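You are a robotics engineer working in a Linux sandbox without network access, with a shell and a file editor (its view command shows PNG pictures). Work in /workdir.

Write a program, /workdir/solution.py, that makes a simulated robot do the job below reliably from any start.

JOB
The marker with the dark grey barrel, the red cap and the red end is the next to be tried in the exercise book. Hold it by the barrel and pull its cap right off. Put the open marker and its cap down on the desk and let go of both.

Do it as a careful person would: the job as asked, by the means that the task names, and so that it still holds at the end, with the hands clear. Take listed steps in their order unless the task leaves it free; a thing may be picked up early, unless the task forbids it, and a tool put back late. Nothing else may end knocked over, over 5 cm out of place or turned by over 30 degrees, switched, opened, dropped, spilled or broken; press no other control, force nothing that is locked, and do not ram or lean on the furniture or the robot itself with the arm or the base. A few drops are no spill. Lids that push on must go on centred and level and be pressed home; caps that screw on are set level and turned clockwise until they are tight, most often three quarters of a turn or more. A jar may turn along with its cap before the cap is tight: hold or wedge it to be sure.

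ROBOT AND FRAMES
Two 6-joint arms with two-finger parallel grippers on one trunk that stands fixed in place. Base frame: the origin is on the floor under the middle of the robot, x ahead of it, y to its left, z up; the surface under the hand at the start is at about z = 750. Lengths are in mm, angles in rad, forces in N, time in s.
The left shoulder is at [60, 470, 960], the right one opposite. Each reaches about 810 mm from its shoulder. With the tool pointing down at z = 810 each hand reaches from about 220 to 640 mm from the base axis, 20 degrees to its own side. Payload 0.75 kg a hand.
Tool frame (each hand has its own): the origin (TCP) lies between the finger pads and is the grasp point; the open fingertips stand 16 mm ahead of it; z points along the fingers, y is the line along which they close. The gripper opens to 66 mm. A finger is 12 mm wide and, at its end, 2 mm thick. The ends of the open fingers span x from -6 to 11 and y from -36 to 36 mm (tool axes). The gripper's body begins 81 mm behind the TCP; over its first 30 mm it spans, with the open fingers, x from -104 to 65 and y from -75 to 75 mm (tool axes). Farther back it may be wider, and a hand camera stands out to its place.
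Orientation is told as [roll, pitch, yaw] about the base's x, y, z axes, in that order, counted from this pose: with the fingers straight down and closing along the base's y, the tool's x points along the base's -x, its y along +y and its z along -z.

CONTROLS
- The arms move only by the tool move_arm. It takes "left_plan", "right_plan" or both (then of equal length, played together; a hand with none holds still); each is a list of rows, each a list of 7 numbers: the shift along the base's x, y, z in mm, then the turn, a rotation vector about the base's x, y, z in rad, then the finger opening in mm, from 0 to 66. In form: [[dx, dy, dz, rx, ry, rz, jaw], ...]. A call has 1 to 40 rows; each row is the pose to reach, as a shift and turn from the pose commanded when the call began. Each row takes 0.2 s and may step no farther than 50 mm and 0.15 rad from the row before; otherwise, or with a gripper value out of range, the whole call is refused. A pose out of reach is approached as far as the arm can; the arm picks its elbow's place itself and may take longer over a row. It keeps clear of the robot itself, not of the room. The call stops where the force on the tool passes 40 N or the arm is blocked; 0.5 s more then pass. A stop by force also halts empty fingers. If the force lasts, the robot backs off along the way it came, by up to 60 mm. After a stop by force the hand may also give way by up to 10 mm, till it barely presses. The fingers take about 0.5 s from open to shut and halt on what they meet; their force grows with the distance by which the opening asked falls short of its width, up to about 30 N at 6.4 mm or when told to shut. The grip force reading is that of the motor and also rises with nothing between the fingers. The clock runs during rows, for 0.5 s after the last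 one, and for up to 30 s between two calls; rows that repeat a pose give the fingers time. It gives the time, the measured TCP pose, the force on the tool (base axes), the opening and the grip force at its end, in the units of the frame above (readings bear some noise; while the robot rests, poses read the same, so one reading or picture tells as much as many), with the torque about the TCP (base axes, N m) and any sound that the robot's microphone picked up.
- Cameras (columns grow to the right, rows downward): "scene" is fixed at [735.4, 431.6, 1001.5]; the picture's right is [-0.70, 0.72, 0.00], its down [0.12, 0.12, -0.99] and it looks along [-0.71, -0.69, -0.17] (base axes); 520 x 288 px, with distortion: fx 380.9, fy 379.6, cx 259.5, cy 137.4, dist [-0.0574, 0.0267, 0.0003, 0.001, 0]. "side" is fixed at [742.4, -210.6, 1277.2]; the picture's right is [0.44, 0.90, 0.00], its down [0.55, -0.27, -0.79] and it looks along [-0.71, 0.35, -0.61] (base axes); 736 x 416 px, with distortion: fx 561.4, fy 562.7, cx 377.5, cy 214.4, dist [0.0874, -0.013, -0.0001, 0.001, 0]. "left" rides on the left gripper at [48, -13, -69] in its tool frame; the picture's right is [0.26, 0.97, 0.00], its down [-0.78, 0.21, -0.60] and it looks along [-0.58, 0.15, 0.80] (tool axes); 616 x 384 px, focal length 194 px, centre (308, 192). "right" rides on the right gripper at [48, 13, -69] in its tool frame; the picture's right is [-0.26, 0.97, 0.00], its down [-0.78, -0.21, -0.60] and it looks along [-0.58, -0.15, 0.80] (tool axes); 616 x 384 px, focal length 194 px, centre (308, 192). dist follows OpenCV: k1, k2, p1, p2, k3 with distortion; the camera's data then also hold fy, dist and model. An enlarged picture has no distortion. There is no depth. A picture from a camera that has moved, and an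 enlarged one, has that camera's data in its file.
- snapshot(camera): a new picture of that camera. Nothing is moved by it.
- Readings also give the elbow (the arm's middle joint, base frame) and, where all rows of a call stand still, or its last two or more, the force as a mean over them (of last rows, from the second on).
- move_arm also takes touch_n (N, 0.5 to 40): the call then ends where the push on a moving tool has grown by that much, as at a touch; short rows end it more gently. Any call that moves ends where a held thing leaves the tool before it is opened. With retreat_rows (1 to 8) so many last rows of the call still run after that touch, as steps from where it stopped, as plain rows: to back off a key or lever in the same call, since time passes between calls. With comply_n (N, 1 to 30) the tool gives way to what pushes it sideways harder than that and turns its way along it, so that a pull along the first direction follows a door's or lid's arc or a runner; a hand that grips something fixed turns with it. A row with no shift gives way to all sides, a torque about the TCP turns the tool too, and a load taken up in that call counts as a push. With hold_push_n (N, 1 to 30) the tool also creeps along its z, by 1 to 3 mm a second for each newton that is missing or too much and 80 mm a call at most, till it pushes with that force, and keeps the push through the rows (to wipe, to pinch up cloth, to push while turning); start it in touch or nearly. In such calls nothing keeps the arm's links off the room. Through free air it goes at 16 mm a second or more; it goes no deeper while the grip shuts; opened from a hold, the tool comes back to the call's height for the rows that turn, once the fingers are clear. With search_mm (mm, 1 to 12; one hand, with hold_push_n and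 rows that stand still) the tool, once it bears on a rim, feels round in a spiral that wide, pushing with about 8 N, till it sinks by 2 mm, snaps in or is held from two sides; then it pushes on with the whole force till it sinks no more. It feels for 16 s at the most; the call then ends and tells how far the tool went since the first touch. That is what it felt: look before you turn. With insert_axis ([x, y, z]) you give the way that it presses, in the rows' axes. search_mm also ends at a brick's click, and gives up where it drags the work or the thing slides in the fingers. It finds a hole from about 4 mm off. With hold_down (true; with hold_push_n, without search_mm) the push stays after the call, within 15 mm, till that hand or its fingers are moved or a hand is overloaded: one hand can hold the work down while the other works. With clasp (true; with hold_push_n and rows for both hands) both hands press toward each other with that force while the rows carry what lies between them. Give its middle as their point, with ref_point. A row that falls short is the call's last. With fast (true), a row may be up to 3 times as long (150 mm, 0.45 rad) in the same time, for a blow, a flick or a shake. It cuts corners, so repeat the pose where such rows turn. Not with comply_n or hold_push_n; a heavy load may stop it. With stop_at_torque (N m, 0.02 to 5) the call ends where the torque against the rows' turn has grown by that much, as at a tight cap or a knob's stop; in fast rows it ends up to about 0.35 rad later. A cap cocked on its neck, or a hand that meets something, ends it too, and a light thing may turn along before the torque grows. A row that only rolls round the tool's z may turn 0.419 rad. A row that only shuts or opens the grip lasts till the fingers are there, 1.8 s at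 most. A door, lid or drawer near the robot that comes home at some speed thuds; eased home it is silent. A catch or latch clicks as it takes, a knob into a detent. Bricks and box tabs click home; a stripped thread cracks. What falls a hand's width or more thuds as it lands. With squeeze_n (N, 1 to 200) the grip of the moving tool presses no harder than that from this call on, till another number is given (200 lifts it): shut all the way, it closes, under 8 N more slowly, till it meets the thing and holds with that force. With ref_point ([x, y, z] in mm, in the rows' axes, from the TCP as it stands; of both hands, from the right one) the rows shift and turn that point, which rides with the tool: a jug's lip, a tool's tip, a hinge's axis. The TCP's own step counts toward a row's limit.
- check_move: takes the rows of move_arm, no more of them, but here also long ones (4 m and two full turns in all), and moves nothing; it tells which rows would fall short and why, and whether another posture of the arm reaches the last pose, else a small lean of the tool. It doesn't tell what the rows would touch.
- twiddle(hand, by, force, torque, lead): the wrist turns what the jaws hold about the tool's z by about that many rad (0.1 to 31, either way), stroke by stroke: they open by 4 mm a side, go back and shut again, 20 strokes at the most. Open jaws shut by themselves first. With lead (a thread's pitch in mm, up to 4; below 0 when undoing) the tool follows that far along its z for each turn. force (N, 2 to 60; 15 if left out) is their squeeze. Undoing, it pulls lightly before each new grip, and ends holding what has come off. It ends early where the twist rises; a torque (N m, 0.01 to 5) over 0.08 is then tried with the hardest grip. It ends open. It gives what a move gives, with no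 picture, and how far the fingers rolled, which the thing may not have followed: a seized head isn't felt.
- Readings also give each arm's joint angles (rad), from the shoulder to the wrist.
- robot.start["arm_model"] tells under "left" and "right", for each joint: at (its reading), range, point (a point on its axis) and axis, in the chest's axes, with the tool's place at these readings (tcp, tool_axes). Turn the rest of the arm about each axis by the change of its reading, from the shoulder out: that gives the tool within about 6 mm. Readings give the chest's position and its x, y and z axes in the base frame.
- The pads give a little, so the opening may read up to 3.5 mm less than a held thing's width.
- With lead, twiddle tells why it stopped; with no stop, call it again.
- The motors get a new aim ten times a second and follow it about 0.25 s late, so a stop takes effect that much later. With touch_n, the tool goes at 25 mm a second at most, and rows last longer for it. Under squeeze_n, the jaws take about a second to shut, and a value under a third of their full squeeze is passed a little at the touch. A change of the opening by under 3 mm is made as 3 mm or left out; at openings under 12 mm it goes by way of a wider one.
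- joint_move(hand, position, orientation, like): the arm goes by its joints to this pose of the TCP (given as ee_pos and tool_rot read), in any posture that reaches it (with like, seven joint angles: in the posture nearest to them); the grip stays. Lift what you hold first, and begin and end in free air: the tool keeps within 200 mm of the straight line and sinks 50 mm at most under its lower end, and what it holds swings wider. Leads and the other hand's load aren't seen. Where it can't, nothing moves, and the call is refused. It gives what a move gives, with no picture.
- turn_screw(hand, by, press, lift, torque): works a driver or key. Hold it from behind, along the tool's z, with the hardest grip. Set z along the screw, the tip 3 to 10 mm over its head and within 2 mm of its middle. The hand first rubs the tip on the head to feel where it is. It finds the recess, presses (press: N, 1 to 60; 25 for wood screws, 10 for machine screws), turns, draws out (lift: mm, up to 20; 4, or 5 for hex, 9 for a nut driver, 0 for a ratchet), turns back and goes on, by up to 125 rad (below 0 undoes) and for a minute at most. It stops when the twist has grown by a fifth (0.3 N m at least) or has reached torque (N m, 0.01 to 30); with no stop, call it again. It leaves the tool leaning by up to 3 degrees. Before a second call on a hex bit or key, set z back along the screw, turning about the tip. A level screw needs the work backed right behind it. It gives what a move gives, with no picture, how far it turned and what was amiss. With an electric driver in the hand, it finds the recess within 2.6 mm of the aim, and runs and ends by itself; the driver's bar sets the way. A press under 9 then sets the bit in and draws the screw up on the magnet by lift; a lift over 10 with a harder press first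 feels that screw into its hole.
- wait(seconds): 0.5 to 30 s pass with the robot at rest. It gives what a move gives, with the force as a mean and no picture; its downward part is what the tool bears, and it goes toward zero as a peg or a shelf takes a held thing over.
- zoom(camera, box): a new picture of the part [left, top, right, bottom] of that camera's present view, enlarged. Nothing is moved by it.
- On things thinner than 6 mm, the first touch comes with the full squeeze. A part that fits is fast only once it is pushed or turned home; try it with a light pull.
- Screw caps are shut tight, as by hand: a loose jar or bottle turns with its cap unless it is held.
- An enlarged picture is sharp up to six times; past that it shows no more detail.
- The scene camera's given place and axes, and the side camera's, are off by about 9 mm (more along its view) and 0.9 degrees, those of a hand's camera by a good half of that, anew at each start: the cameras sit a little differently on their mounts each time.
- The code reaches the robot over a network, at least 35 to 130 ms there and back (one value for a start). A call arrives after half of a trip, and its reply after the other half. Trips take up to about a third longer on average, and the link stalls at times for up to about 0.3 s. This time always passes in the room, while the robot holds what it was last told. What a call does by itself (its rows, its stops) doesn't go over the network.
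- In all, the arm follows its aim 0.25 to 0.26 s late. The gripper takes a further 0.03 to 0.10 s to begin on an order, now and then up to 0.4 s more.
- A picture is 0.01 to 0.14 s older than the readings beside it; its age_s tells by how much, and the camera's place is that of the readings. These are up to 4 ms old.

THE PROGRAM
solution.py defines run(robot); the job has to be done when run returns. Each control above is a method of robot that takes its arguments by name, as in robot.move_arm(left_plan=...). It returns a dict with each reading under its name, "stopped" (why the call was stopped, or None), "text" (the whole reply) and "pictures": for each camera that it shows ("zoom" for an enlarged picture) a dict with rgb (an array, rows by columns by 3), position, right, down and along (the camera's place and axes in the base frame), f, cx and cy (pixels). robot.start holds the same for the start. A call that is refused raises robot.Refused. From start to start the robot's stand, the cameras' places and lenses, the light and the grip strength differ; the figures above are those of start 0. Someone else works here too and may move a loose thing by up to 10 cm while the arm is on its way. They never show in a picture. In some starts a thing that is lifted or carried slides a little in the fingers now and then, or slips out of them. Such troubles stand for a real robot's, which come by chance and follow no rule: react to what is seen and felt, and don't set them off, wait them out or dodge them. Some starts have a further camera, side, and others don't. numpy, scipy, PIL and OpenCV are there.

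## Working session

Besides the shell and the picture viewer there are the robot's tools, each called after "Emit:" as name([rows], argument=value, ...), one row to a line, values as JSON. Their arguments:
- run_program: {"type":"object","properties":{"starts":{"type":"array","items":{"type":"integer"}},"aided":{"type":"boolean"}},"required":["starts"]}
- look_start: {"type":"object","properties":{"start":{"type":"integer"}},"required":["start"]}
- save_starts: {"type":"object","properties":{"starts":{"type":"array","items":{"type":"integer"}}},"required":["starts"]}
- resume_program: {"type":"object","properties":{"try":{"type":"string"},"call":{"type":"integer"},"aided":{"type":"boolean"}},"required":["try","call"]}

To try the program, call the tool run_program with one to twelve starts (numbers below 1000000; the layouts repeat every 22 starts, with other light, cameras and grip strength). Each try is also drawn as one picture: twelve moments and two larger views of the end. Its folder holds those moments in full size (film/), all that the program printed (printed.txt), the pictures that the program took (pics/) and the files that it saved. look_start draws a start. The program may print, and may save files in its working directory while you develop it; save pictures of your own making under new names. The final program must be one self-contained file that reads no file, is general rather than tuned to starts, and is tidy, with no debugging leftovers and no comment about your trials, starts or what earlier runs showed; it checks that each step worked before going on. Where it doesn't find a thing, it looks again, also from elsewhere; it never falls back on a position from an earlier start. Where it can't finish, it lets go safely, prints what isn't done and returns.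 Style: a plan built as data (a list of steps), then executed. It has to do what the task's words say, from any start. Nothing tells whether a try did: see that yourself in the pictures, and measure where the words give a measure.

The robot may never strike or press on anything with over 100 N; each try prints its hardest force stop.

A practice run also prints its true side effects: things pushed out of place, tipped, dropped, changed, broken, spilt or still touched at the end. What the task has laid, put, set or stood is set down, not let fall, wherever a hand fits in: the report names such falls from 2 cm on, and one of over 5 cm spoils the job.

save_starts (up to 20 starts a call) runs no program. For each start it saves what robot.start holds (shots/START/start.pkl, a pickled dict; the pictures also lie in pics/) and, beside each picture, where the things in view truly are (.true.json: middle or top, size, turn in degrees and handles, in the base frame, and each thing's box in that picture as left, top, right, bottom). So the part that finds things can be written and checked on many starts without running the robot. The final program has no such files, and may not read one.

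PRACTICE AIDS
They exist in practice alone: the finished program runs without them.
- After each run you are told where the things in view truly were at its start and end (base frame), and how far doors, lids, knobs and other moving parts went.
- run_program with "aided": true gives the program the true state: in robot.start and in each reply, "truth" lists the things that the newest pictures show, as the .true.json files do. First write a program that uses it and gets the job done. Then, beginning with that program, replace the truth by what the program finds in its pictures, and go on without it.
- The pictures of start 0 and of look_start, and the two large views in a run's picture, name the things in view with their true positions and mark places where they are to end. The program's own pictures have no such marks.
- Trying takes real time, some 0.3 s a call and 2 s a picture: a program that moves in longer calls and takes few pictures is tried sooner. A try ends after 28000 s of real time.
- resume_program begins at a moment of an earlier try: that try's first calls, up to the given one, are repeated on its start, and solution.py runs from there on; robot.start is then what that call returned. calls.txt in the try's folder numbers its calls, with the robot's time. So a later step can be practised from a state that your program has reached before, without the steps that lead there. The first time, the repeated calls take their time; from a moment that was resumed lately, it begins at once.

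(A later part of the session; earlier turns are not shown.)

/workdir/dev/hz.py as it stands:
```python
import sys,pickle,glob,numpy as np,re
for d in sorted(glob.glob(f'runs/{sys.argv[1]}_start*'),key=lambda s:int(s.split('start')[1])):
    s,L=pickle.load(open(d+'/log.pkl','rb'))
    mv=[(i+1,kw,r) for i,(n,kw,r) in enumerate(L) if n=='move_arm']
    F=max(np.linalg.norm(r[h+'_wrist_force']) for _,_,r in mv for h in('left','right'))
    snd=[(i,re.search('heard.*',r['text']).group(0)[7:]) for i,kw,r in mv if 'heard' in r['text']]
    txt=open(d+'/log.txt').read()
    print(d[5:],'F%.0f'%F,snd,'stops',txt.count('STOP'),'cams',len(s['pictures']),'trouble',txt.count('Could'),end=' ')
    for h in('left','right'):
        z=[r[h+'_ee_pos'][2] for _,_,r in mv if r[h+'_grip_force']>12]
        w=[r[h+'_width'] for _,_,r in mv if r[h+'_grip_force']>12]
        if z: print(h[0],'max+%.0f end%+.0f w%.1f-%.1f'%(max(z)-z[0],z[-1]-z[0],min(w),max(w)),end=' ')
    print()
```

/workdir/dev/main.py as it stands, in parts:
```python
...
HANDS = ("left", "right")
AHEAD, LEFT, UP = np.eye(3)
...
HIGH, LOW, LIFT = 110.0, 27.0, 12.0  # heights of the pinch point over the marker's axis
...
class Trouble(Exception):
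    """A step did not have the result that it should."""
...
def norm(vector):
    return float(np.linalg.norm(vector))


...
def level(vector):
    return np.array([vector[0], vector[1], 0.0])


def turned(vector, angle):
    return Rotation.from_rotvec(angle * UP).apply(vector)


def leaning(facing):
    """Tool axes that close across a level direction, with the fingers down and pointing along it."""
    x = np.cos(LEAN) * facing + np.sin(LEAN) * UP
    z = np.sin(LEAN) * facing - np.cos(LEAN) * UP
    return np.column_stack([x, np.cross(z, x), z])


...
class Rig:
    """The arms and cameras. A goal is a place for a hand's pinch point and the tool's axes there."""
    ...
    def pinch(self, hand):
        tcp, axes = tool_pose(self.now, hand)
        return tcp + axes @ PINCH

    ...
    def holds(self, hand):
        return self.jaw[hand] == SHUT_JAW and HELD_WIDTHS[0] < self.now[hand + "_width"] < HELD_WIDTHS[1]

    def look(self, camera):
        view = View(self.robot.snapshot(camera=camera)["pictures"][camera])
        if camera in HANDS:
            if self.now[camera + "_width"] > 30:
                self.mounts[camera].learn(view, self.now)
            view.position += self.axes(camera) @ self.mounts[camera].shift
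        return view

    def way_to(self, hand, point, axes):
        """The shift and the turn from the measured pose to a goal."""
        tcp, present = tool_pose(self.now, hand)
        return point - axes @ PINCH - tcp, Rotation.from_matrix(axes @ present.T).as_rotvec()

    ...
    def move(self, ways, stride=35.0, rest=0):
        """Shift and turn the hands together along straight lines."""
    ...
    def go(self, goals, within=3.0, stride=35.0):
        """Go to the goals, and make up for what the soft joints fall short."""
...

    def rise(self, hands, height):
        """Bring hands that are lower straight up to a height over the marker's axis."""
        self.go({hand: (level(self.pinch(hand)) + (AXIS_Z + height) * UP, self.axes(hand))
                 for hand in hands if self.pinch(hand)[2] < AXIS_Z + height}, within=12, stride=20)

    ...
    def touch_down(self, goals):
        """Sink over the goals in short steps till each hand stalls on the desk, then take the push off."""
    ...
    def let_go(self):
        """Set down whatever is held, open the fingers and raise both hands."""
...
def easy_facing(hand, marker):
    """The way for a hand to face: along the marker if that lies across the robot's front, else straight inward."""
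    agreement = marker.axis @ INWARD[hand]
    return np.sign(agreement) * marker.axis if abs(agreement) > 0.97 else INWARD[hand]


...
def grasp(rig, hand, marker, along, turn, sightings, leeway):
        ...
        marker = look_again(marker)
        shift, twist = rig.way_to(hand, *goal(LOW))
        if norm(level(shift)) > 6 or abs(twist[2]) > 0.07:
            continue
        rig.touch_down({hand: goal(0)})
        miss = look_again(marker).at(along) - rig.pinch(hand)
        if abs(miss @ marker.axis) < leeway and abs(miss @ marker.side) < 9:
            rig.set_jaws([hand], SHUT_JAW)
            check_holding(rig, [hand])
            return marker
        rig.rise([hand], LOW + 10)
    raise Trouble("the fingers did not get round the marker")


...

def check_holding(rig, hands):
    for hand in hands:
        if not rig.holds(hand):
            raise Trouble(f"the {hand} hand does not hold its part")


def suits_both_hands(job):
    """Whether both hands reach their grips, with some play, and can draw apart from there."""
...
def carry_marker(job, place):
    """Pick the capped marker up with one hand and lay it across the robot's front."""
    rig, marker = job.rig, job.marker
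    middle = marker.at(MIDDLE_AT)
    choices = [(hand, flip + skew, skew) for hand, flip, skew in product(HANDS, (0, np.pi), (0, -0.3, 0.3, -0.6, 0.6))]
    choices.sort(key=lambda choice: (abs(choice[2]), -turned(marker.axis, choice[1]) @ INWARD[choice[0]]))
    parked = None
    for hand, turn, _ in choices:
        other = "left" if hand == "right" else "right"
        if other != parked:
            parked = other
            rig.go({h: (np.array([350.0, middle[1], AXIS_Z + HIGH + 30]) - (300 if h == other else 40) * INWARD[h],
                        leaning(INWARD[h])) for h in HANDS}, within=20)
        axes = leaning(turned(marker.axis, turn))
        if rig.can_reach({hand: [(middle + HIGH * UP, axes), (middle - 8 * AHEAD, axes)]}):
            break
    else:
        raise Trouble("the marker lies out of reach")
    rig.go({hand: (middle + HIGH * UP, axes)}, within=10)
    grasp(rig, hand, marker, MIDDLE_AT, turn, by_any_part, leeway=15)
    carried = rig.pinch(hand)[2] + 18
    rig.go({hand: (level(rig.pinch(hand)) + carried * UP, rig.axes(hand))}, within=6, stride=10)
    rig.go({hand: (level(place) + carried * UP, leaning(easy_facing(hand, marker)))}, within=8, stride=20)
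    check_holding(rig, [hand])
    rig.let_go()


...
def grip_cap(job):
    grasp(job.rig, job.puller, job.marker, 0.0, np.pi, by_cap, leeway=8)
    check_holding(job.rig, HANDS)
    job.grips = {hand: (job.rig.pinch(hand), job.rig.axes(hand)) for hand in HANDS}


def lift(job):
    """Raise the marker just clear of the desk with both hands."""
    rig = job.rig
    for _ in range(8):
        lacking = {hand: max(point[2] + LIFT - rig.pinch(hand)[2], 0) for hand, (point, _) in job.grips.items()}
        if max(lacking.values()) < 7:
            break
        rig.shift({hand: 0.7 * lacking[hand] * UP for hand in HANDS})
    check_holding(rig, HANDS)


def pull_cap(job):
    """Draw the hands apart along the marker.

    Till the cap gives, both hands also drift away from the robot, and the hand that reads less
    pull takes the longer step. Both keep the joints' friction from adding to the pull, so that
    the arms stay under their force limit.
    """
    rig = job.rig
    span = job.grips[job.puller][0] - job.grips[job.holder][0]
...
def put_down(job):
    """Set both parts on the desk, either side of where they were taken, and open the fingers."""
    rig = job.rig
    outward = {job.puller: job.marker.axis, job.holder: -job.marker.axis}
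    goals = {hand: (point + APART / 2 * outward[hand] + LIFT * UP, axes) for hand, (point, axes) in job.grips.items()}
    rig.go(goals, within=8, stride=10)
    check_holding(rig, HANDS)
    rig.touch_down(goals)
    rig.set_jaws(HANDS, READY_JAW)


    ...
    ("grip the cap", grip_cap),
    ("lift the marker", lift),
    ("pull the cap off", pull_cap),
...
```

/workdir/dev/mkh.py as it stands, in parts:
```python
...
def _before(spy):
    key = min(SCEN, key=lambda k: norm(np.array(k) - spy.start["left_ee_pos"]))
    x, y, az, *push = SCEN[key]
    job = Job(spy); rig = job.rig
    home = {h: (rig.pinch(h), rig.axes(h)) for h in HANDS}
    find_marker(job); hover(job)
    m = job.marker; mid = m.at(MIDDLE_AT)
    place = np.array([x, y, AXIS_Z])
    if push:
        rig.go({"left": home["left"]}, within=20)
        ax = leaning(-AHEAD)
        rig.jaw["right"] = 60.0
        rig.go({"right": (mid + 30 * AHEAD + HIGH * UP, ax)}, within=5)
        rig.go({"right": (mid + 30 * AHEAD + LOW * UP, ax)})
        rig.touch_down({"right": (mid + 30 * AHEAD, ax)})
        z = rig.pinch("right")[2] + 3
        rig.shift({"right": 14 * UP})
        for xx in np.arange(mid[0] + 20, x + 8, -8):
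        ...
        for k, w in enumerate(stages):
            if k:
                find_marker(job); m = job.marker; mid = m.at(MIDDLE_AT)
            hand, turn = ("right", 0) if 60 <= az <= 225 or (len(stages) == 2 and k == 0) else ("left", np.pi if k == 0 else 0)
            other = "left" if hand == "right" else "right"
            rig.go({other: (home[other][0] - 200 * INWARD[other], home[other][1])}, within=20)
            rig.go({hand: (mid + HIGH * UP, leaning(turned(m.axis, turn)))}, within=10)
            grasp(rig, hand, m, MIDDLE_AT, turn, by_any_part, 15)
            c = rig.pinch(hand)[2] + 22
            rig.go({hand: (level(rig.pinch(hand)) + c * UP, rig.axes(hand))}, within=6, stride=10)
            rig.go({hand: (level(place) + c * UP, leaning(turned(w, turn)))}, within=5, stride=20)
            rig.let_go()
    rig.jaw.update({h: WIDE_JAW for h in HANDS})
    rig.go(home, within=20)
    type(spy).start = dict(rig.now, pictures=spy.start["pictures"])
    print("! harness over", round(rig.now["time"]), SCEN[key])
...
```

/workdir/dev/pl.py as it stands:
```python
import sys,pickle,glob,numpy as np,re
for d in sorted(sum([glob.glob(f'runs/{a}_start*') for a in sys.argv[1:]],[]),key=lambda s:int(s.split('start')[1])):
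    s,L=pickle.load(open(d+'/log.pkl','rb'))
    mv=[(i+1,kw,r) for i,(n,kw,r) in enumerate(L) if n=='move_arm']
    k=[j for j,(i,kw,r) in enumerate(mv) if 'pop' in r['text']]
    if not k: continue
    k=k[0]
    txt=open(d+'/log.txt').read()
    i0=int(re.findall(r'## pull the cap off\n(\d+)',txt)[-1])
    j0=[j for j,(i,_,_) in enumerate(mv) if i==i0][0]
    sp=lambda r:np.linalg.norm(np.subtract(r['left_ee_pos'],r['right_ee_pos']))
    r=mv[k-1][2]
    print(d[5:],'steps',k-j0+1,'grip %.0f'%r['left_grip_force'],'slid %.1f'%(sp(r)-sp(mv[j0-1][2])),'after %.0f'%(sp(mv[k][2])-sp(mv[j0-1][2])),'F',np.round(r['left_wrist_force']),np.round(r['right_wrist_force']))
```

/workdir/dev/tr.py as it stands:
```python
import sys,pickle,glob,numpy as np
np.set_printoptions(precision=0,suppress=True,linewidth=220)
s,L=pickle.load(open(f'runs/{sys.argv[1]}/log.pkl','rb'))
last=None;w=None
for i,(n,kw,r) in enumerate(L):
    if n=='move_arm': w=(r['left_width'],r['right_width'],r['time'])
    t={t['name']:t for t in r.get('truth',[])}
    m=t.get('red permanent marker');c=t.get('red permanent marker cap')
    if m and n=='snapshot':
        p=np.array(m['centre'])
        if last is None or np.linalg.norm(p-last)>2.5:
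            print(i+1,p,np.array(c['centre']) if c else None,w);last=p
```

```bash
cd /workdir && python - <<'E'
import pickle,glob,numpy as np,re
for d in sorted(glob.glob('runs/011_start*')):
    s,L=pickle.load(open(d+'/log.pkl','rb'))
    c=[(np.linalg.norm(r[h+'_wrist_force']),i+1,h,r[h+'_wrist_force'],np.round(kw[h+'_plan'][-1][:3]) if h+'_plan' in kw else None) for i,(n,kw,r) in enumerate(L) if n=='move_arm' for h in('left','right')]
    c.sort(key=lambda x:-x[0]);print(d[5:],[(round(a),i,h[0],list(map(int,dd)) if dd is not None else None) for a,i,h,f,dd in c[:3]])
E
python - <<'E'
p='/workdir/dev/main.py'
s=open(p).read()
s=s.replace('''    def rise(self, hands, height):''','''    def carry(self, goals):
        """Go to the goals in short legs, which keeps what is held close over the desk."""
        for _ in range(40):
            ways = {hand: self.way_to(hand, *goal) for hand, goal in goals.items()}
            legs = max(max(norm(level(shift)) / 12, norm(turn) / 0.1) for shift, turn in ways.values())
            if legs < 0.5:
                return
            part = min(1 / legs, 0.8)
            self.move({hand: (part * level(shift) + 0.5 * shift[2] * UP, part * turn)
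                       for hand, (shift, turn) in ways.items()}, stride=8)
            self.check_holding(goals)
        raise Trouble("a hand did not get to its goal")

    def lift(self, heights):
        """Raise the pinch points to about these heights, by steps that do not overshoot."""
        for _ in range(8):
            lacking = {hand: max(z - self.pinch(hand)[2], 0) for hand, z in heights.items()}
            if max(lacking.values()) < 7:
                break
            self.shift({hand: 0.7 * lack * UP for hand, lack in lacking.items()})
        self.check_holding(heights)

    def rise(self, hands, height):''')
s=s.replace('''    def look(self, camera):''','''    def check_holding(self, hands):
        for hand in hands:
            if not self.holds(hand):
                raise Trouble(f"the {hand} hand does not hold its part")

    def look(self, camera):''')
s=s.replace('''def check_holding(rig, hands):
    for hand in hands:
        if not rig.holds(hand):
            raise Trouble(f"the {hand} hand does not hold its part")


''','')
s=s.replace("check_holding(rig, ","rig.check_holding(").replace("check_holding(job.rig, ","job.rig.check_holding(")
a=s.index("    carried = rig.pinch(hand)[2] + 18");b=s.index("    rig.let_go()\n",a)
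s=s[:a]+'''    height = rig.pinch(hand)[2] + LIFT
    rig.lift({hand: height})
    rig.carry({hand: (level(place) + height * UP, leaning(easy_facing(hand, marker)))})
'''+s[b:]
a=s.index("def lift(job):");b=s.index("def pull_cap(job):")
s=s[:a]+'''def lift_marker(job):
    """Raise the marker just clear of the desk with both hands."""
    job.rig.lift({hand: point[2] + LIFT for hand, (point, _) in job.grips.items()})


'''+s[b:]
s=s.replace('("lift the marker", lift)','("lift the marker", lift_marker)')
s=s.replace('''    rig.go(goals, within=8, stride=10)
    rig.check_holding(HANDS)
    rig.touch_down(goals)
''','''    rig.carry(goals)
    rig.touch_down(goals)
''')
open(p,'w').write(s)
h=open('/workdir/dev/mkh.py').read()
h=h.replace('rig.go({"left": home["left"]}, within=20)','rig.go({"left": (home["left"][0] + 200 * LEFT, home["left"][1])}, within=20)')
a=h.index("            c = rig.pinch(hand)[2] + 22");b=h.index("            rig.let_go()")
h=h[:a]+'''            c = rig.pinch(hand)[2] + LIFT
            rig.lift({hand: c})
            rig.carry({hand: (level(place) + c * UP, leaning(turned(w, turn)))})
'''+h[b:]
open('/workdir/dev/mkh.py','w').write(h)
E
python dev/mkh.py 13:345,130,100 7:250,0,83,1 10:258,0,83,1 4:340,30,135 11:470,20,83 && python -c "import solution"
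```

```text
011_start0 [(24, 64, 'r', [-1, -16, 0]), (23, 66, 'r', [-16, 2, 6]), (22, 74, 'l', [0, 0, -4])]
011_start10 [(34, 35, 'l', [1, -1, -4]), (21, 34, 'l', [1, -1, -4]), (19, 62, 'l', [-1, 0, -4])]
011_start12 [(28, 55, 'r', [3, -2, 0]), (27, 52, 'r', [3, -2, 0]), (27, 40, 'l', [0, -1, -4])]
011_start13 [(34, 53, 'r', [3, -2, 0]), (32, 52, 'r', [3, -2, 0]), (30, 51, 'r', [3, -2, 0])]
011_start14 [(29, 50, 'r', [3, -3, 0]), (28, 51, 'r', [3, -3, 0]), (27, 49, 'r', [3, -3, 0])]
011_start15 [(33, 48, 'r', [3, -2, 0]), (33, 50, 'r', [3, -2, 0]), (31, 47, 'r', [3, -2, 0])]
011_start16 [(25, 69, 'l', [0, 0, -4]), (23, 70, 'l', None), (23, 56, 'r', [3, -3, 0])]
011_start9 [(23, 66, 'r', [0, -14, 0]), (22, 48, 'l', [1, -1, -4]), (22, 68, 'r', [-29, 5, 8])]
```

Emit:
run_program(starts=[13,7,10,4,11], aided=true)

```text
start 13: the program ran to its end; ended at 113 s after 130 calls; force stops 0; side effects: red permanent marker was pushed out of place; picture: runs/016_start13/film.png
truly, at the start (base frame, mm): red permanent marker middle [338.0, 33.0, 758.0], turned -90.0 degrees; red permanent marker cap middle [345.0, 88.0, 759.0], turned -89.0 degrees; scale tare key middle [473.0, 335.0, 766.0], slid to -0.0 (shut 0.0, open 2.0); exercise book's left page middle [539.0, 99.0, 754.0], its own corners [[427.0, 154.0, 753.0], [444.0, 17.0, 752.0], [652.0, 44.0, 752.0], [635.0, 180.0, 756.0]], 100% lying open; exercise book cover middle [540.0, 97.0, 752.0], turned to 0.0 degrees (shut 180.0, open 0.0); desk scale middle [556.0, 380.0, 759.0], turned -98.0 degrees; exercise book's right page middle [557.0, -40.0, 754.0], its own corners [[444.0, 15.0, 752.0], [461.0, -121.0, 754.0], [670.0, -95.0, 753.0], [652.0, 42.0, 752.0]], 100% lying open;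 exercise book middle [557.0, -41.0, 752.0], turned -83.0 degrees; scale power key middle [488.0, 446.0, 766.0], slid to -0.0 (shut 0.0, open 2.0); black gel pen cap middle [723.0, 292.0, 756.0], turned -61.0 degrees; clear gel pen cap middle [733.0, 311.0, 756.0], turned 101.0 degrees; game controller middle [662.0, -237.0, 768.0], turned -90.0 degrees
truly, at the end (base frame, mm): red permanent marker middle [358.0, 87.0, 757.0], turned 101.0 degrees; red permanent marker cap middle [323.0, 194.0, 758.0], turned -170.0 degrees; scale tare key middle [473.0, 335.0, 766.0], slid to -0.0 (shut 0.0, open 2.0); exercise book's left page middle [539.0, 99.0, 754.0], its own corners [[427.0, 154.0, 753.0], [444.0, 17.0, 752.0], [652.0, 44.0, 752.0], [635.0, 180.0, 756.0]], 100% lying open; exercise book cover middle [540.0, 97.0, 752.0], turned to 0.0 degrees (shut 180.0, open 0.0); exercise book's right page middle [557.0, -40.0, 754.0], its own corners [[444.0, 15.0, 752.0], [461.0, -121.0, 754.0], [670.0, -95.0, 753.0], [652.0, 42.0, 752.0]], 100% lying open; exercise book middle [557.0, -41.0, 752.0], turned -83.0 degrees; desk scale middle [556.0, 380.0, 759.0], turned -98.0 degrees; blue big-tank marker cap middle [738.0, 20.0, 760.0], turned -76.0 degrees; black gel pen cap middle [723.0, 292.0, 756.0], turned -61.0 degrees; blue big-tank marker middle [748.0, -32.0, 759.0], turned -76.0 degrees; blue refillable marker cap middle [766.0, 1.0, 770.0], turned -130.0 degrees; clear gel pen cap middle [733.0, 311.0, 756.0], turned 101.0 degrees
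truly, parts that move: scale tare key slides from 0 (shut) to 2 (open) mm: -0 at the start, -0 to -0 on the way, -0 at the end; exercise book cover turns from 180 (shut) to 0 (open) degrees: 0 at the start, 0 to 0 on the way, 0 at the end; scale power key slides from 0 (shut) to 2 (open) mm: -0 at the start, -0 to -0 on the way, -0 at the end
! harness over 46 (345.0, 130.0, 100.0)
Done: the open marker and its cap lie on the desk.

start 7: the program ran to its end; ended at 340 s after 335 calls; force stops 0; side effects: red permanent marker was pushed out of place; picture: runs/016_start7/film.png
truly, at the start (base frame, mm): red permanent marker middle [338.0, -17.0, 758.0], turned -90.0 degrees; red permanent marker cap middle [345.0, 38.0, 759.0], turned -89.0 degrees; exercise book's right page middle [557.0, -90.0, 754.0], its own corners [[444.0, -35.0, 752.0], [461.0, -171.0, 754.0], [670.0, -145.0, 753.0], [652.0, -8.0, 752.0]], 100% lying open; exercise book middle [557.0, -91.0, 752.0], turned -83.0 degrees; exercise book's left page middle [539.0, 49.0, 754.0], its own corners [[427.0, 104.0, 753.0], [444.0, -33.0, 752.0], [652.0, -6.0, 752.0], [635.0, 130.0, 756.0]], 100% lying open; exercise book cover middle [540.0, 47.0, 752.0], turned to 0.0 degrees (shut 180.0, open 0.0); scale tare key middle [473.0, 285.0, 766.0], slid to -0.0 (shut 0.0, open 2.0); controller back button middle [678.0, -287.0, 786.0], slid to -0.0 (shut 0.0, open 2.0); controller pairing button middle [690.0, -272.0, 786.0], slid to -0.0 (shut 0.0, open 2.0); game controller middle [662.0, -287.0, 768.0], turned -90.0 degrees; thumb stick middle [706.0, -274.0, 793.0], turned to 0.0 degrees (shut 0.0, open 20.0); charging pad middle [450.0, -535.0, 754.0], turned -90.0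 degrees; desk scale middle [556.0, 330.0, 759.0], turned -98.0 degrees; scale power key middle [488.0, 396.0, 766.0], slid to -0.0 (shut 0.0, open 2.0); blue big-tank marker middle [748.0, -82.0, 759.0], turned -76.0 degrees
truly, at the end (base frame, mm): red permanent marker middle [217.0, -13.0, 758.0], turned -179.0 degrees; red permanent marker cap middle [215.0, 42.0, 758.0], turned -179.0 degrees; exercise book's left page middle [539.0, 49.0, 754.0], its own corners [[427.0, 104.0, 753.0], [444.0, -33.0, 752.0], [652.0, -6.0, 752.0], [635.0, 130.0, 756.0]], 100% lying open; exercise book cover middle [540.0, 47.0, 752.0], turned to 0.0 degrees (shut 180.0, open 0.0); charging pad middle [450.0, -535.0, 754.0], turned -90.0 degrees; exercise book middle [557.0, -91.0, 752.0], turned -83.0 degrees; exercise book's right page middle [557.0, -90.0, 754.0], its own corners [[444.0, -35.0, 752.0], [461.0, -171.0, 754.0], [670.0, -145.0, 753.0], [652.0, -8.0, 752.0]], 100% lying open; game controller middle [662.0, -287.0, 768.0], turned -90.0 degrees; desk scale middle [556.0, 330.0, 759.0], turned -98.0 degrees; scale power key middle [488.0, 396.0, 766.0], slid to -0.0 (shut 0.0, open 2.0); blue big-tank marker cap middle [738.0, -30.0, 760.0], turned -76.0 degrees; navy felt pen cap middle [753.0, -3.0, 755.0], turned -166.0 degrees; pink felt pen cap middle [761.0, 32.0, 755.0], turned 2.0 degrees; black gel pen cap middle [723.0, 242.0, 756.0], turned -61.0 degrees
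truly, parts that move: exercise book cover turns from 180 (shut) to 0 (open) degrees: 0 at the start, 0 to 0 on the way, 0 at the end; scale tare key slides from 0 (shut) to 2 (open) mm: -0 at the start, -0 to -0 on the way, -0 at the end; controller back button slides from 0 (shut) to 2 (open) mm: -0 at the start, -0 to -0 on the way, -0 at the end; controller pairing button slides from 0 (shut) to 2 (open) mm: -0 at the start, -0 to -0 on the way, -0 at the end; thumb stick turns from 0 (shut) to 20 (open) degrees: 0 at the start, 0 to 0 on the way, 0 at the end; scale power key slides from 0 (shut) to 2 (open) mm: -0 at the start, -0 to -0 on the way, -0 at the end
Could not see that both hands can work on it: the marker lies out of reach.
Could not see that both hands can work on it: the marker lies out of reach.
Could not see that both hands can work on it: the marker lies out of reach.
Could not see that both hands can work on it: the marker lies out of reach.
Could not see that both hands can work on it: the marker lies out of reach.
Not done: see that both hands can work on it; grip the barrel; grip the cap; lift the marker; pull the cap off; put both parts down; raise the hands;

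start 10: the program ran to its end; ended at 139 s after 163 calls; force stops 0; side effects: none; picture: runs/016_start10/film.png
truly, at the start (base frame, mm): red permanent marker middle [338.0, -17.0, 758.0], turned -90.0 degrees; red permanent marker cap middle [345.0, 38.0, 759.0], turned -89.0 degrees; exercise book's right page middle [557.0, -90.0, 754.0], its own corners [[444.0, -35.0, 752.0], [461.0, -171.0, 754.0], [670.0, -145.0, 753.0], [652.0, -8.0, 752.0]], 100% lying open; exercise book middle [557.0, -91.0, 752.0], turned -83.0 degrees; exercise book's left page middle [539.0, 49.0, 754.0], its own corners [[427.0, 104.0, 753.0], [444.0, -33.0, 752.0], [652.0, -6.0, 752.0], [635.0, 130.0, 756.0]], 100% lying open; exercise book cover middle [540.0, 47.0, 752.0], turned to 0.0 degrees (shut 180.0, open 0.0); game controller middle [662.0, -287.0, 768.0], turned -90.0 degrees; thumb stick middle [706.0, -274.0, 793.0], turned to 0.0 degrees (shut 0.0, open 20.0); charging pad middle [450.0, -535.0, 754.0], turned -90.0 degrees; desk scale middle [556.0, 330.0, 759.0], turned -98.0 degrees; blue big-tank marker middle [748.0, -82.0, 759.0], turned -76.0 degrees; charging pad lead middle [550.0, -579.0, 752.0]; blue big-tank marker cap middle [738.0, -30.0, 760.0], turned -76.0 degrees; blue refillable marker middle [780.0, -99.0, 765.0], turned -130.0 degrees; navy felt pen middle [762.0, -59.0, 755.0], turned -169.0 degrees; blue refillable marker cap middle [766.0, -49.0, 770.0], turned -130.0 degrees
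truly, at the end (base frame, mm): red permanent marker middle [299.0, -43.0, 758.0], turned -180.0 degrees; red permanent marker cap middle [294.0, 82.0, 758.0], turned -178.0 degrees; exercise book's left page middle [539.0, 49.0, 754.0], its own corners [[427.0, 104.0, 753.0], [444.0, -33.0, 752.0], [652.0, -6.0, 752.0], [635.0, 130.0, 756.0]], 100% lying open; exercise book cover middle [540.0, 47.0, 752.0], turned to 0.0 degrees (shut 180.0, open 0.0); exercise book's right page middle [557.0, -90.0, 754.0], its own corners [[444.0, -35.0, 752.0], [461.0, -171.0, 754.0], [670.0, -145.0, 753.0], [652.0, -8.0, 752.0]], 100% lying open; exercise book middle [557.0, -91.0, 752.0], turned -83.0 degrees; desk scale middle [556.0, 330.0, 759.0], turned -98.0 degrees
truly, parts that move: exercise book cover turns from 180 (shut) to 0 (open) degrees: 0 at the start, 0 to 0 on the way, 0 at the end; thumb stick turns from 0 (shut) to 20 (open) degrees: 0 at the start, 0 to 0 on the way, 0 at the end; scale tare key slides from 0 (shut) to 2 (open) mm: -0 at the start, -0 to -0 on the way, -0 at the end; scale power key slides from 0 (shut) to 2 (open) mm: -0 at the start, -0 to -0 on the way, -0 at the end; binder clip lever turns from 0 (shut) to 27 (open) degrees: -0 at the start, -0 to -0 on the way, -0 at the end
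! harness over 43 (258.0, 0.0, 83.0, 1.0)
Done: the open marker and its cap lie on the desk.

start 4: the program ran to its end; ended at 146 s after 180 calls; force stops 0; side effects: none; picture: runs/016_start4/film.png
truly, at the start (base frame, mm): red permanent marker middle [338.0, -17.0, 758.0], turned -90.0 degrees; red permanent marker cap middle [345.0, 38.0, 759.0], turned -89.0 degrees; exercise book's left page middle [539.0, 49.0, 754.0], its own corners [[427.0, 104.0, 753.0], [444.0, -33.0, 752.0], [652.0, -6.0, 752.0], [635.0, 130.0, 756.0]], 100% lying open; exercise book cover middle [540.0, 47.0, 752.0], turned to 0.0 degrees (shut 180.0, open 0.0); scale tare key middle [473.0, 285.0, 766.0], slid to -0.0 (shut 0.0, open 2.0); exercise book middle [557.0, -91.0, 752.0], turned -83.0 degrees; exercise book's right page middle [557.0, -90.0, 754.0], its own corners [[444.0, -34.0, 752.0], [461.0, -171.0, 754.0], [670.0, -145.0, 753.0], [652.0, -8.0, 752.0]], 100% lying open; desk scale middle [556.0, 330.0, 759.0], turned -98.0 degrees; controller back button middle [678.0, -287.0, 786.0], slid to -0.0 (shut 0.0, open 2.0); scale power key middle [488.0, 396.0, 766.0], slid to -0.0 (shut 0.0, open 2.0); controller pairing button middle [690.0, -271.0, 786.0], slid to -0.0 (shut 0.0, open 2.0); game controller middle [662.0, -287.0, 768.0], turned -90.0 degrees; thumb stick middle [706.0, -274.0, 793.0], turned to 0.0 degrees (shut 0.0, open 20.0); black gel pen cap middle [723.0, 243.0, 756.0], turned -61.0 degrees; blue big-tank marker cap middle [738.0, -30.0, 760.0], turned -76.0 degrees; navy felt pen cap middle [753.0, -3.0, 755.0], turned -166.0 degrees
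truly, at the end (base frame, mm): red permanent marker middle [332.0, -3.0, 758.0], turned -178.0 degrees; red permanent marker cap middle [325.0, 121.0, 758.0], turned -178.0 degrees; scale tare key middle [473.0, 285.0, 766.0], slid to -0.0 (shut 0.0, open 2.0); exercise book's left page middle [539.0, 49.0, 754.0], its own corners [[427.0, 104.0, 753.0], [444.0, -33.0, 752.0], [652.0, -6.0, 752.0], [635.0, 130.0, 756.0]], 100% lying open; exercise book cover middle [540.0, 47.0, 752.0], turned to 0.0 degrees (shut 180.0, open 0.0); exercise book's right page middle [557.0, -90.0, 754.0], its own corners [[444.0, -34.0, 752.0], [461.0, -171.0, 754.0], [670.0, -145.0, 753.0], [652.0, -8.0, 752.0]], 100% lying open; exercise book middle [557.0, -91.0, 752.0], turned -83.0 degrees; desk scale middle [556.0, 330.0, 759.0], turned -98.0 degrees; blue big-tank marker cap middle [738.0, -30.0, 760.0], turned -76.0 degrees; black gel pen cap middle [723.0, 243.0, 756.0], turned -61.0 degrees; navy felt pen cap middle [753.0, -3.0, 755.0], turned -166.0 degrees; blue big-tank marker middle [748.0, -82.0, 759.0], turned -76.0 degrees; clear gel pen cap middle [733.0, 261.0, 756.0], turned 101.0 degrees; blue refillable marker cap middle [766.0, -49.0, 770.0], turned -130.0 degrees; game controller middle [662.0, -287.0, 768.0], turned -90.0 degrees
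truly, parts that move: exercise book cover turns from 180 (shut) to 0 (open) degrees: 0 at the start, 0 to 0 on the way, 0 at the end; scale tare key slides from 0 (shut) to 2 (open) mm: -0 at the start, -0 to -0 on the way, -0 at the end; controller back button slides from 0 (shut) to 2 (open) mm: -0 at the start, -0 to -0 on the way, -0 at the end; scale power key slides from 0 (shut) to 2 (open) mm: -0 at the start, -0 to -0 on the way, -0 at the end; controller pairing button slides from 0 (shut) to 2 (open) mm: -0 at the start, -0 to -0 on the way, -0 at the end; thumb stick turns from 0 (shut) to 20 (open) degrees: 0 at the start, 0 to 0 on the way, 0 at the end
! harness over 46 (340.0, 30.0, 135.0)
Done: the open marker and its cap lie on the desk.

start 11: the program ran to its end; ended at 161 s after 190 calls; force stops 0; side effects: none; picture: runs/016_start11/film.png
truly, at the start (base frame, mm): red permanent marker middle [338.0, 33.0, 758.0], turned -90.0 degrees; red permanent marker cap middle [345.0, 88.0, 759.0], turned -89.0 degrees; exercise book's left page middle [539.0, 99.0, 754.0], its own corners [[427.0, 154.0, 753.0], [444.0, 17.0, 752.0], [652.0, 44.0, 752.0], [635.0, 180.0, 756.0]], 100% lying open; exercise book cover middle [540.0, 97.0, 752.0], turned to 0.0 degrees (shut 180.0, open 0.0); scale tare key middle [473.0, 335.0, 766.0], slid to -0.0 (shut 0.0, open 2.0); exercise book's right page middle [557.0, -40.0, 754.0], its own corners [[444.0, 15.0, 752.0], [461.0, -121.0, 754.0], [670.0, -95.0, 753.0], [652.0, 42.0, 752.0]], 100% lying open; exercise book middle [557.0, -41.0, 752.0], turned -83.0 degrees; desk scale middle [556.0, 380.0, 759.0], turned -98.0 degrees; scale power key middle [488.0, 446.0, 766.0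], slid to -0.0 (shut 0.0, open 2.0)
truly, at the end (base frame, mm): red permanent marker middle [377.0, -12.0, 757.0], turned 174.0 degrees; red permanent marker cap middle [379.0, 111.0, 758.0], turned 173.0 degrees; exercise book's left page middle [533.0, 98.0, 754.0], its own corners [[418.0, 150.0, 753.0], [440.0, 15.0, 752.0], [647.0, 46.0, 752.0], [626.0, 182.0, 756.0]], 100% lying open; exercise book cover middle [533.0, 97.0, 752.0], turned to 0.0 degrees (shut 180.0, open 0.0); exercise book's right page middle [554.0, -39.0, 754.0], its own corners [[440.0, 13.0, 752.0], [461.0, -123.0, 754.0], [668.0, -92.0, 753.0], [648.0, 44.0, 752.0]], 100% lying open; exercise book middle [554.0, -41.0, 752.0], turned -81.0 degrees; scale tare key middle [473.0, 335.0, 766.0], slid to -0.0 (shut 0.0, open 2.0); desk scale middle [556.0, 380.0, 759.0], turned -98.0 degrees; scale power key middle [488.0, 446.0, 766.0], slid to -0.0 (shut 0.0, open 2.0); blue big-tank marker cap middle [738.0, 20.0, 760.0], turned -76.0 degrees; game controller middle [662.0, -237.0, 768.0], turned -90.0 degrees; navy felt pen cap middle [753.0, 47.0, 755.0], turned -166.0 degrees; pink felt pen cap middle [761.0, 82.0, 755.0], turned 2.0 degrees; blue big-tank marker middle [748.0, -32.0, 759.0], turned -76.0 degrees; black gel pen cap middle [723.0, 292.0, 756.0], turned -61.0 degrees; blue refillable marker cap middle [766.0, 1.0, 770.0], turned -130.0 degrees
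truly, parts that move: exercise book cover turns from 180 (shut) to 0 (open) degrees: 0 at the start, 0 to 0 on the way, 0 at the end; scale tare key slides from 0 (shut) to 2 (open) mm: -0 at the start, -0 to -0 on the way, -0 at the end; scale power key slides from 0 (shut) to 2 (open) mm: -0 at the start, -0 to -0 on the way, -0 at the end
! harness over 51 (470.0, 20.0, 83.0)
Done: the open marker and its cap lie on the desk.
```

```bash
cd /workdir && python dev/hz.py 016; for s in 13 7 10 4 11; do echo == $s; python dev/tr.py 016_start$s; done
```

```text
016_start4 F27 [(156, 'pop')] stops 0 cams 4 trouble 0 l max+13 end-0 w15.7-15.8 r max+26 end+1 w13.4-13.4 
016_start7 F37 [] stops 0 cams 4 trouble 6 
016_start10 F34 [(139, 'pop')] stops 0 cams 4 trouble 0 l max+15 end-0 w13.7-15.9 r max+14 end-0 w13.4-13.7 
016_start11 F28 [(167, 'pop')] stops 0 cams 4 trouble 0 l max+20 end-5 w13.5-15.7 r max+26 end+1 w13.3-13.7 
016_start13 F35 [(106, 'pop')] stops 0 cams 4 trouble 0 l max+24 end+5 w14.4-15.1 r max+27 end-1 w13.6-14.0 
== 13
1 [338.  33. 758.] [345.  88. 759.] None
48 [349. 118. 758.] [339. 172. 759.] (66.0, 65.6, 46.2)
74 [353. 118. 758.] [342. 173. 759.] (66.0, 13.6, 65.5)
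108 [382.  81. 758.] [371. 193. 772.] (14.4, 13.6, 93.6)
127 [358.  87. 757.] [323. 194. 758.] (40.5, 39.6, 111.7)
== 7
1 [338. -17. 758.] [345.  38. 759.] None
62 [217. -13. 758.] [215.  42. 758.] (65.9, 65.9, 64.5)
== 10
1 [338. -17. 758.] [345.  38. 759.] None
41 [251. -13. 758.] [252.  43. 758.] (66.0, 66.0, 43.4)
94 [294.  -8. 758.] [293.  48. 758.] (39.6, 66.0, 89.4)
117 [297.  -8. 758.] [295.  48. 758.] (39.6, 13.7, 103.3)
145 [322. -43. 763.] [319.  83. 768.] (15.7, 13.4, 125.3)
160 [299. -43. 758.] [294.  82. 758.] (39.6, 40.6, 138.6)
== 4
1 [338. -17. 758.] [345.  38. 759.] None
52 [337.  20. 758.] [298.  59. 758.] (65.9, 65.5, 45.8)
109 [334.  29. 758.] [331.  85. 758.] (65.9, 39.5, 94.0)
134 [329.  30. 758.] [327.  85. 758.] (65.9, 13.4, 109.4)
161 [350.  -7. 758.] [347. 117. 768.] (15.8, 13.4, 130.7)
177 [332.  -3. 758.] [325. 121. 758.] (39.8, 39.5, 145.3)
== 11
1 [338.  33. 758.] [345.  88. 759.] None
55 [456.  22. 762.] [461.  77. 763.] (66.1, 66.1, 50.9)
110 [383.  20. 758.] [387.  76. 758.] (39.4, 66.1, 98.9)
138 [380.  21. 758.] [386.  76. 758.] (39.4, 13.7, 117.4)
169 [406. -20. 763.] [424. 112. 776.] (15.7, 13.3, 142.6)
187 [377. -12. 757.] [379. 111. 758.] (40.3, 40.3, 160.4)
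```

```bash
cd /workdir && sed -n '/## grip the cap/,/## lift/p' runs/011_start10/log.txt | cut -c1-120; sed -n '/## pull/,/## raise/p' runs/016_start13/log.txt | cut -c1-170; python dev/pl.py 016
```

```text
## grip the cap
23 snapshot {'camera': 'left'} []
24 t15.7 |l d[-10.3 -68.4 -83.8] p[343.7  45.7 805.8] F[-8 11  4] w40.0/0
25 t16.5 |l d[  0.9  -3.1 -11.1] p[345.1  41.5 793.8] F[-10  12   4] w40.0/0
26 snapshot {'camera': 'left'} []
27 t17.4 |l d[-1.   0.3 -4. ] p[344.6  41.3 790.3] F[-9 13  4] w40.0/0
28 t18.1 |l d[-0.6  0.5 -4. ] p[344.4  41.5 786.9] F[-4  6  4] w40.0/0
29 t18.9 |l d[-0.5  0.3 -4. ] p[344.5  40.6 784. ] F[-4  6  3] w40.0/0
30 t19.7 |l d[-0.6  1.  -4. ] p[344.5  40.6 781. ] F[1 0 4] w40.0/0
31 t20.4 |l d[-0.6  1.  -4. ] p[343.8  41.  778.3] F[ 2 -3  5] w40.0/0
32 t21.2 |l d[-0.1  0.7 -4. ] p[343.5  41.8 774.2] F[ 3 -3  5] w40.0/0
33 t22.0 |l d[ 0.1  0.1 -4. ] p[342.6  43.1 768.7] F[-4  3  5] w40.0/0
34 t22.8 |l d[ 0.8 -0.8 -4. ] p[342.   43.8 765.9] F[-11  15  11] w39.4/0
35 t23.5 |l d[ 1.2 -1.3 -4. ] p[343.   43.2 765.8] F[-16  23  19] w38.4/0
36 t24.3 |l d[0. 0. 5.] p[343.4  42.7 765.9] F[-8 12 10] w39.4/0
37 snapshot {'camera': 'left'} []
38 t25.8 |l d[0. 0. 0.] p[344.5  42.2 765.5] F[-7 10  8] w14.4/28
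## lift the marker
## pull the cap off
96 t83.8 |l d[ 2.5  3.4 -0. ] p[340.8 187.6 783. ] F[ -1  -7 -10] w14.6/21 |r d[ 3.1 -0.6  0. ] p[349.4  96.  776.9] F[-6 -6 -5] w13.6/21
97 t84.6 |l d[ 2.9  1.  -0. ] p[342.4 187.5 784. ] F[-7 -4 -7] w14.6/22 |r d[ 3.5 -3.   0. ] p[350.6  95.9 777.6] F[-2  4 -4] w13.6/21
98 t85.5 |l d[ 2.7  2.5 -0. ] p[344.9 187.  785.2] F[-7 -7 -6] w14.6/21 |r d[ 3.3 -1.4  0. ] p[352.6  95.5 778.8] F[-3  4 -4] w13.6/22
99 t86.3 |l d[ 2.7  2.2 -0. ] p[346.9 187.7 786.1] F[ -7 -11  -7] w14.6/21 |r d[ 3.3 -1.7  0. ] p[353.8  95.4 779.9] F[-4  2 -4] w13.8/20
100 t87.1 |l d[ 2.8  1.6 -0. ] p[350.  187.3 787.7] F[ -7 -11  -5] w14.6/21 |r d[ 3.4 -2.4  0. ] p[356.4  95.3 781.7] F[-7  2 -5] w13.8/21
101 t88.0 |l d[ 2.8  1.6 -0. ] p[352.  187.3 789.3] F[-10 -10  -6] w14.6/21 |r d[ 3.4 -2.3  0. ] p[358.5  94.7 782. ] F[-2 10 -4] w13.8/21
102 t88.8 |l d[ 2.6  2.6 -0. ] p[355.  188.8 790. ] F[ -7 -13  -4] w14.6/21 |r d[ 3.2 -1.4  0. ] p[361.   95.2 785.4] F[-8  1 -4] w13.9/21
103 t89.7 |l d[ 2.8  1.2 -0. ] p[358.1 190.4 791.1] F[ -8 -12  -3] w15.1/21 |r d[ 3.4 -2.7  0. ] p[365.4  92.7 786. ] F[-3  8 -4] w13.8/21
104 t90.5 |l d[ 2.7  2.2 -0. ] p[360.8 192.1 791.4] F[ -7 -12  -4] w14.8/21 |r d[ 3.3 -1.8  0. ] p[367.9  91.6 786.7] F[-4  6 -4] w13.9/21
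105 t91.5 |l d[ 2.7  1.9 -0. ] p[363.8 192.3 793.4] F[ -9 -13   0] w14.5/21 |r d[ 3.3 -2.   0. ] p[370.6  90.7 788.1] F[-9  1 -3] w14.0/21
106 t92.4 |l d[ 2.8  1.3 -0. ] p[374.9 206.7 792.8] F[-7  2  0] w14.4/21 |r d[ 3.4 -2.6  0. ] p[386.7  76.5 786.8] F[ 8 12  0] w13.8/21 SOUND ['heard: pop']
107 t93.6 |l d[-2.  12.9 -0. ] p[372.6 217.9 788.2] F[ 9 -6 -5] w14.4/21 |r d[  2.  -12.9   0. ] p[385.3  60.2 769.4] F[20 28 -6] w13.6/21
108 snapshot {'camera': 'left'} [([382.0, 81.0, 758.0], 91), ([371.0, 193.0, 772.0], 89)]
## put both parts down
109 t94.8 |l d[-12.    0.8  -3.5] p[360.1 220.6 780.4] F[13 -7 -9] w14.4/21 |r d[-9.2  1.6  5.8] p[379.6  59.  774. ] F[20 26 -7] w13.6/21
110 t95.8 |l d[-12.   -0.4   0.4] p[348.  221.  781.7] F[13 -7 -9] w14.4/20 |r d[-11.5   3.3   3.5] p[368.6  61.8 777.9] F[18 25 -8] w13.6/21
111 t96.7 |l d[-6.3 -0.8 -0.3] p[341.4 220.4 781.7] F[12 -7 -8] w14.4/21 |r d[-6.6  2.2  1.5] p[362.1  64.5 779.5] F[17 24 -7] w13.6/21
112 t97.5 |l d[-0.9 -0.3 -4. ] p[342.7 218.8 782.4] F[ 8 -5 -3] w14.4/21 |r d[-1.2 -0.  -4. ] p[361.8  65.2 778.8] F[16 22 -6] w13.6/21
113 t98.6 |l d[-1.8  0.8 -4. ] p[342.6 218.6 782.3] F[ 3 -2  2] w14.4/21 |r d[-1.  -0.5 -4. ] p[361.4  65.3 776.6] F[15 20 -5] w13.6/21
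114 t99.4 |l d[-1.7  1.  -4. ] p[341.4 218.3 781.8] F[2 0 4] w14.4/21 |r d[-0.7 -0.6 -4. ] p[360.   64.8 774.1] F[14 20 -5] w13.6/21
115 t100.3 |l d[-0.9  1.2 -4. ] p[340.8 218.6 778.9] F[ 4 -3  5] w14.4/21 |r d[ 0.2 -0.2 -4. ] p[359.1  65.5 774.7] F[ 9 12 -3] w13.6/20
116 t101.1 |l d[-0.5  1.  -4. ] p[339.2 220.9 774.8] F[-3  2  8] w14.4/21 |r d[ 0.9 -0.7 -4. ] p[359.   65.5 774.8] F[-5 -8  1] w13.6/21
117 t102.0 |l d[ 0.7 -0.6 -4. ] p[339.5 220.6 774.7] F[-14   9  19] w14.5/21 |r d[ 0.9 -0.7 -4. ] p[359.9  65.9 775.4] F[-14 -19   1] w13.6/21
118 t102.8 |r d[ 0.3 -1.  -4. ] p[360.5  66.2 774.6] F[-16 -21   4] w13.6/21
119 t103.6 |r d[-0.1 -1.2 -4. ] p[361.7  66.4 774.4] F[-4 -6  5] w13.6/21
120 t104.5 |r d[-0.9 -1.3 -4. ] p[361.2  64.  769.2] F[-13 -18   5] w13.6/21
121 t105.3 |r d[-0.6  0.3 -4. ] p[361.2  64.8 769.5] F[-7 -9  7] w13.6/21
122 t106.2 |r d[-0.6 -0.2 -4. ] p[361.3  65.5 768.4] F[-15 -21  10] w13.6/21
123 t107.2 |l d[0. 0. 5.] p[339.9 220.1 774.4] F[-5  1  4] w14.5/20 |r d[0. 0. 5.] p[361.3  65.5 768.5] F[ -8 -11   4] w13.6/21
124 t108.7 |l d[0. 0. 0.] p[339.7 221.1 773.8] F[-4  2  3] w40.5/0 |r d[0. 0. 0.] p[357.8  65.7 769. ] F[-4 -4  8] w38.7/0
## raise the hands
016_start4 steps 5 grip 24 slid 0.1 after 21 F [ -4. -12.  -9.] [-3. 13. -6.]
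016_start10 steps 5 grip 28 slid 0.4 after 19 F [ -2. -13.  -8.] [-1. 12. -7.]
016_start11 steps 11 grip 24 slid 0.7 after 41 F [-13. -12.  -0.] [ 0. 18. -4.]
016_start13 steps 11 grip 21 slid 9.7 after 39 F [ -9. -13.   0.] [-9.  1. -3.]
```

```bash
cd /workdir && cat > dev/weak.py <<'E'

_move = Rig.move
def _before(spy):
    real = spy.move_arm
    type(spy).move_arm = staticmethod(lambda **kw: real(squeeze_n=SQ, **kw))
SQ = 19
E
cat dev/main.py dev/weak.py dev/wrap.py > solution.py
```

```text
(no output)
```

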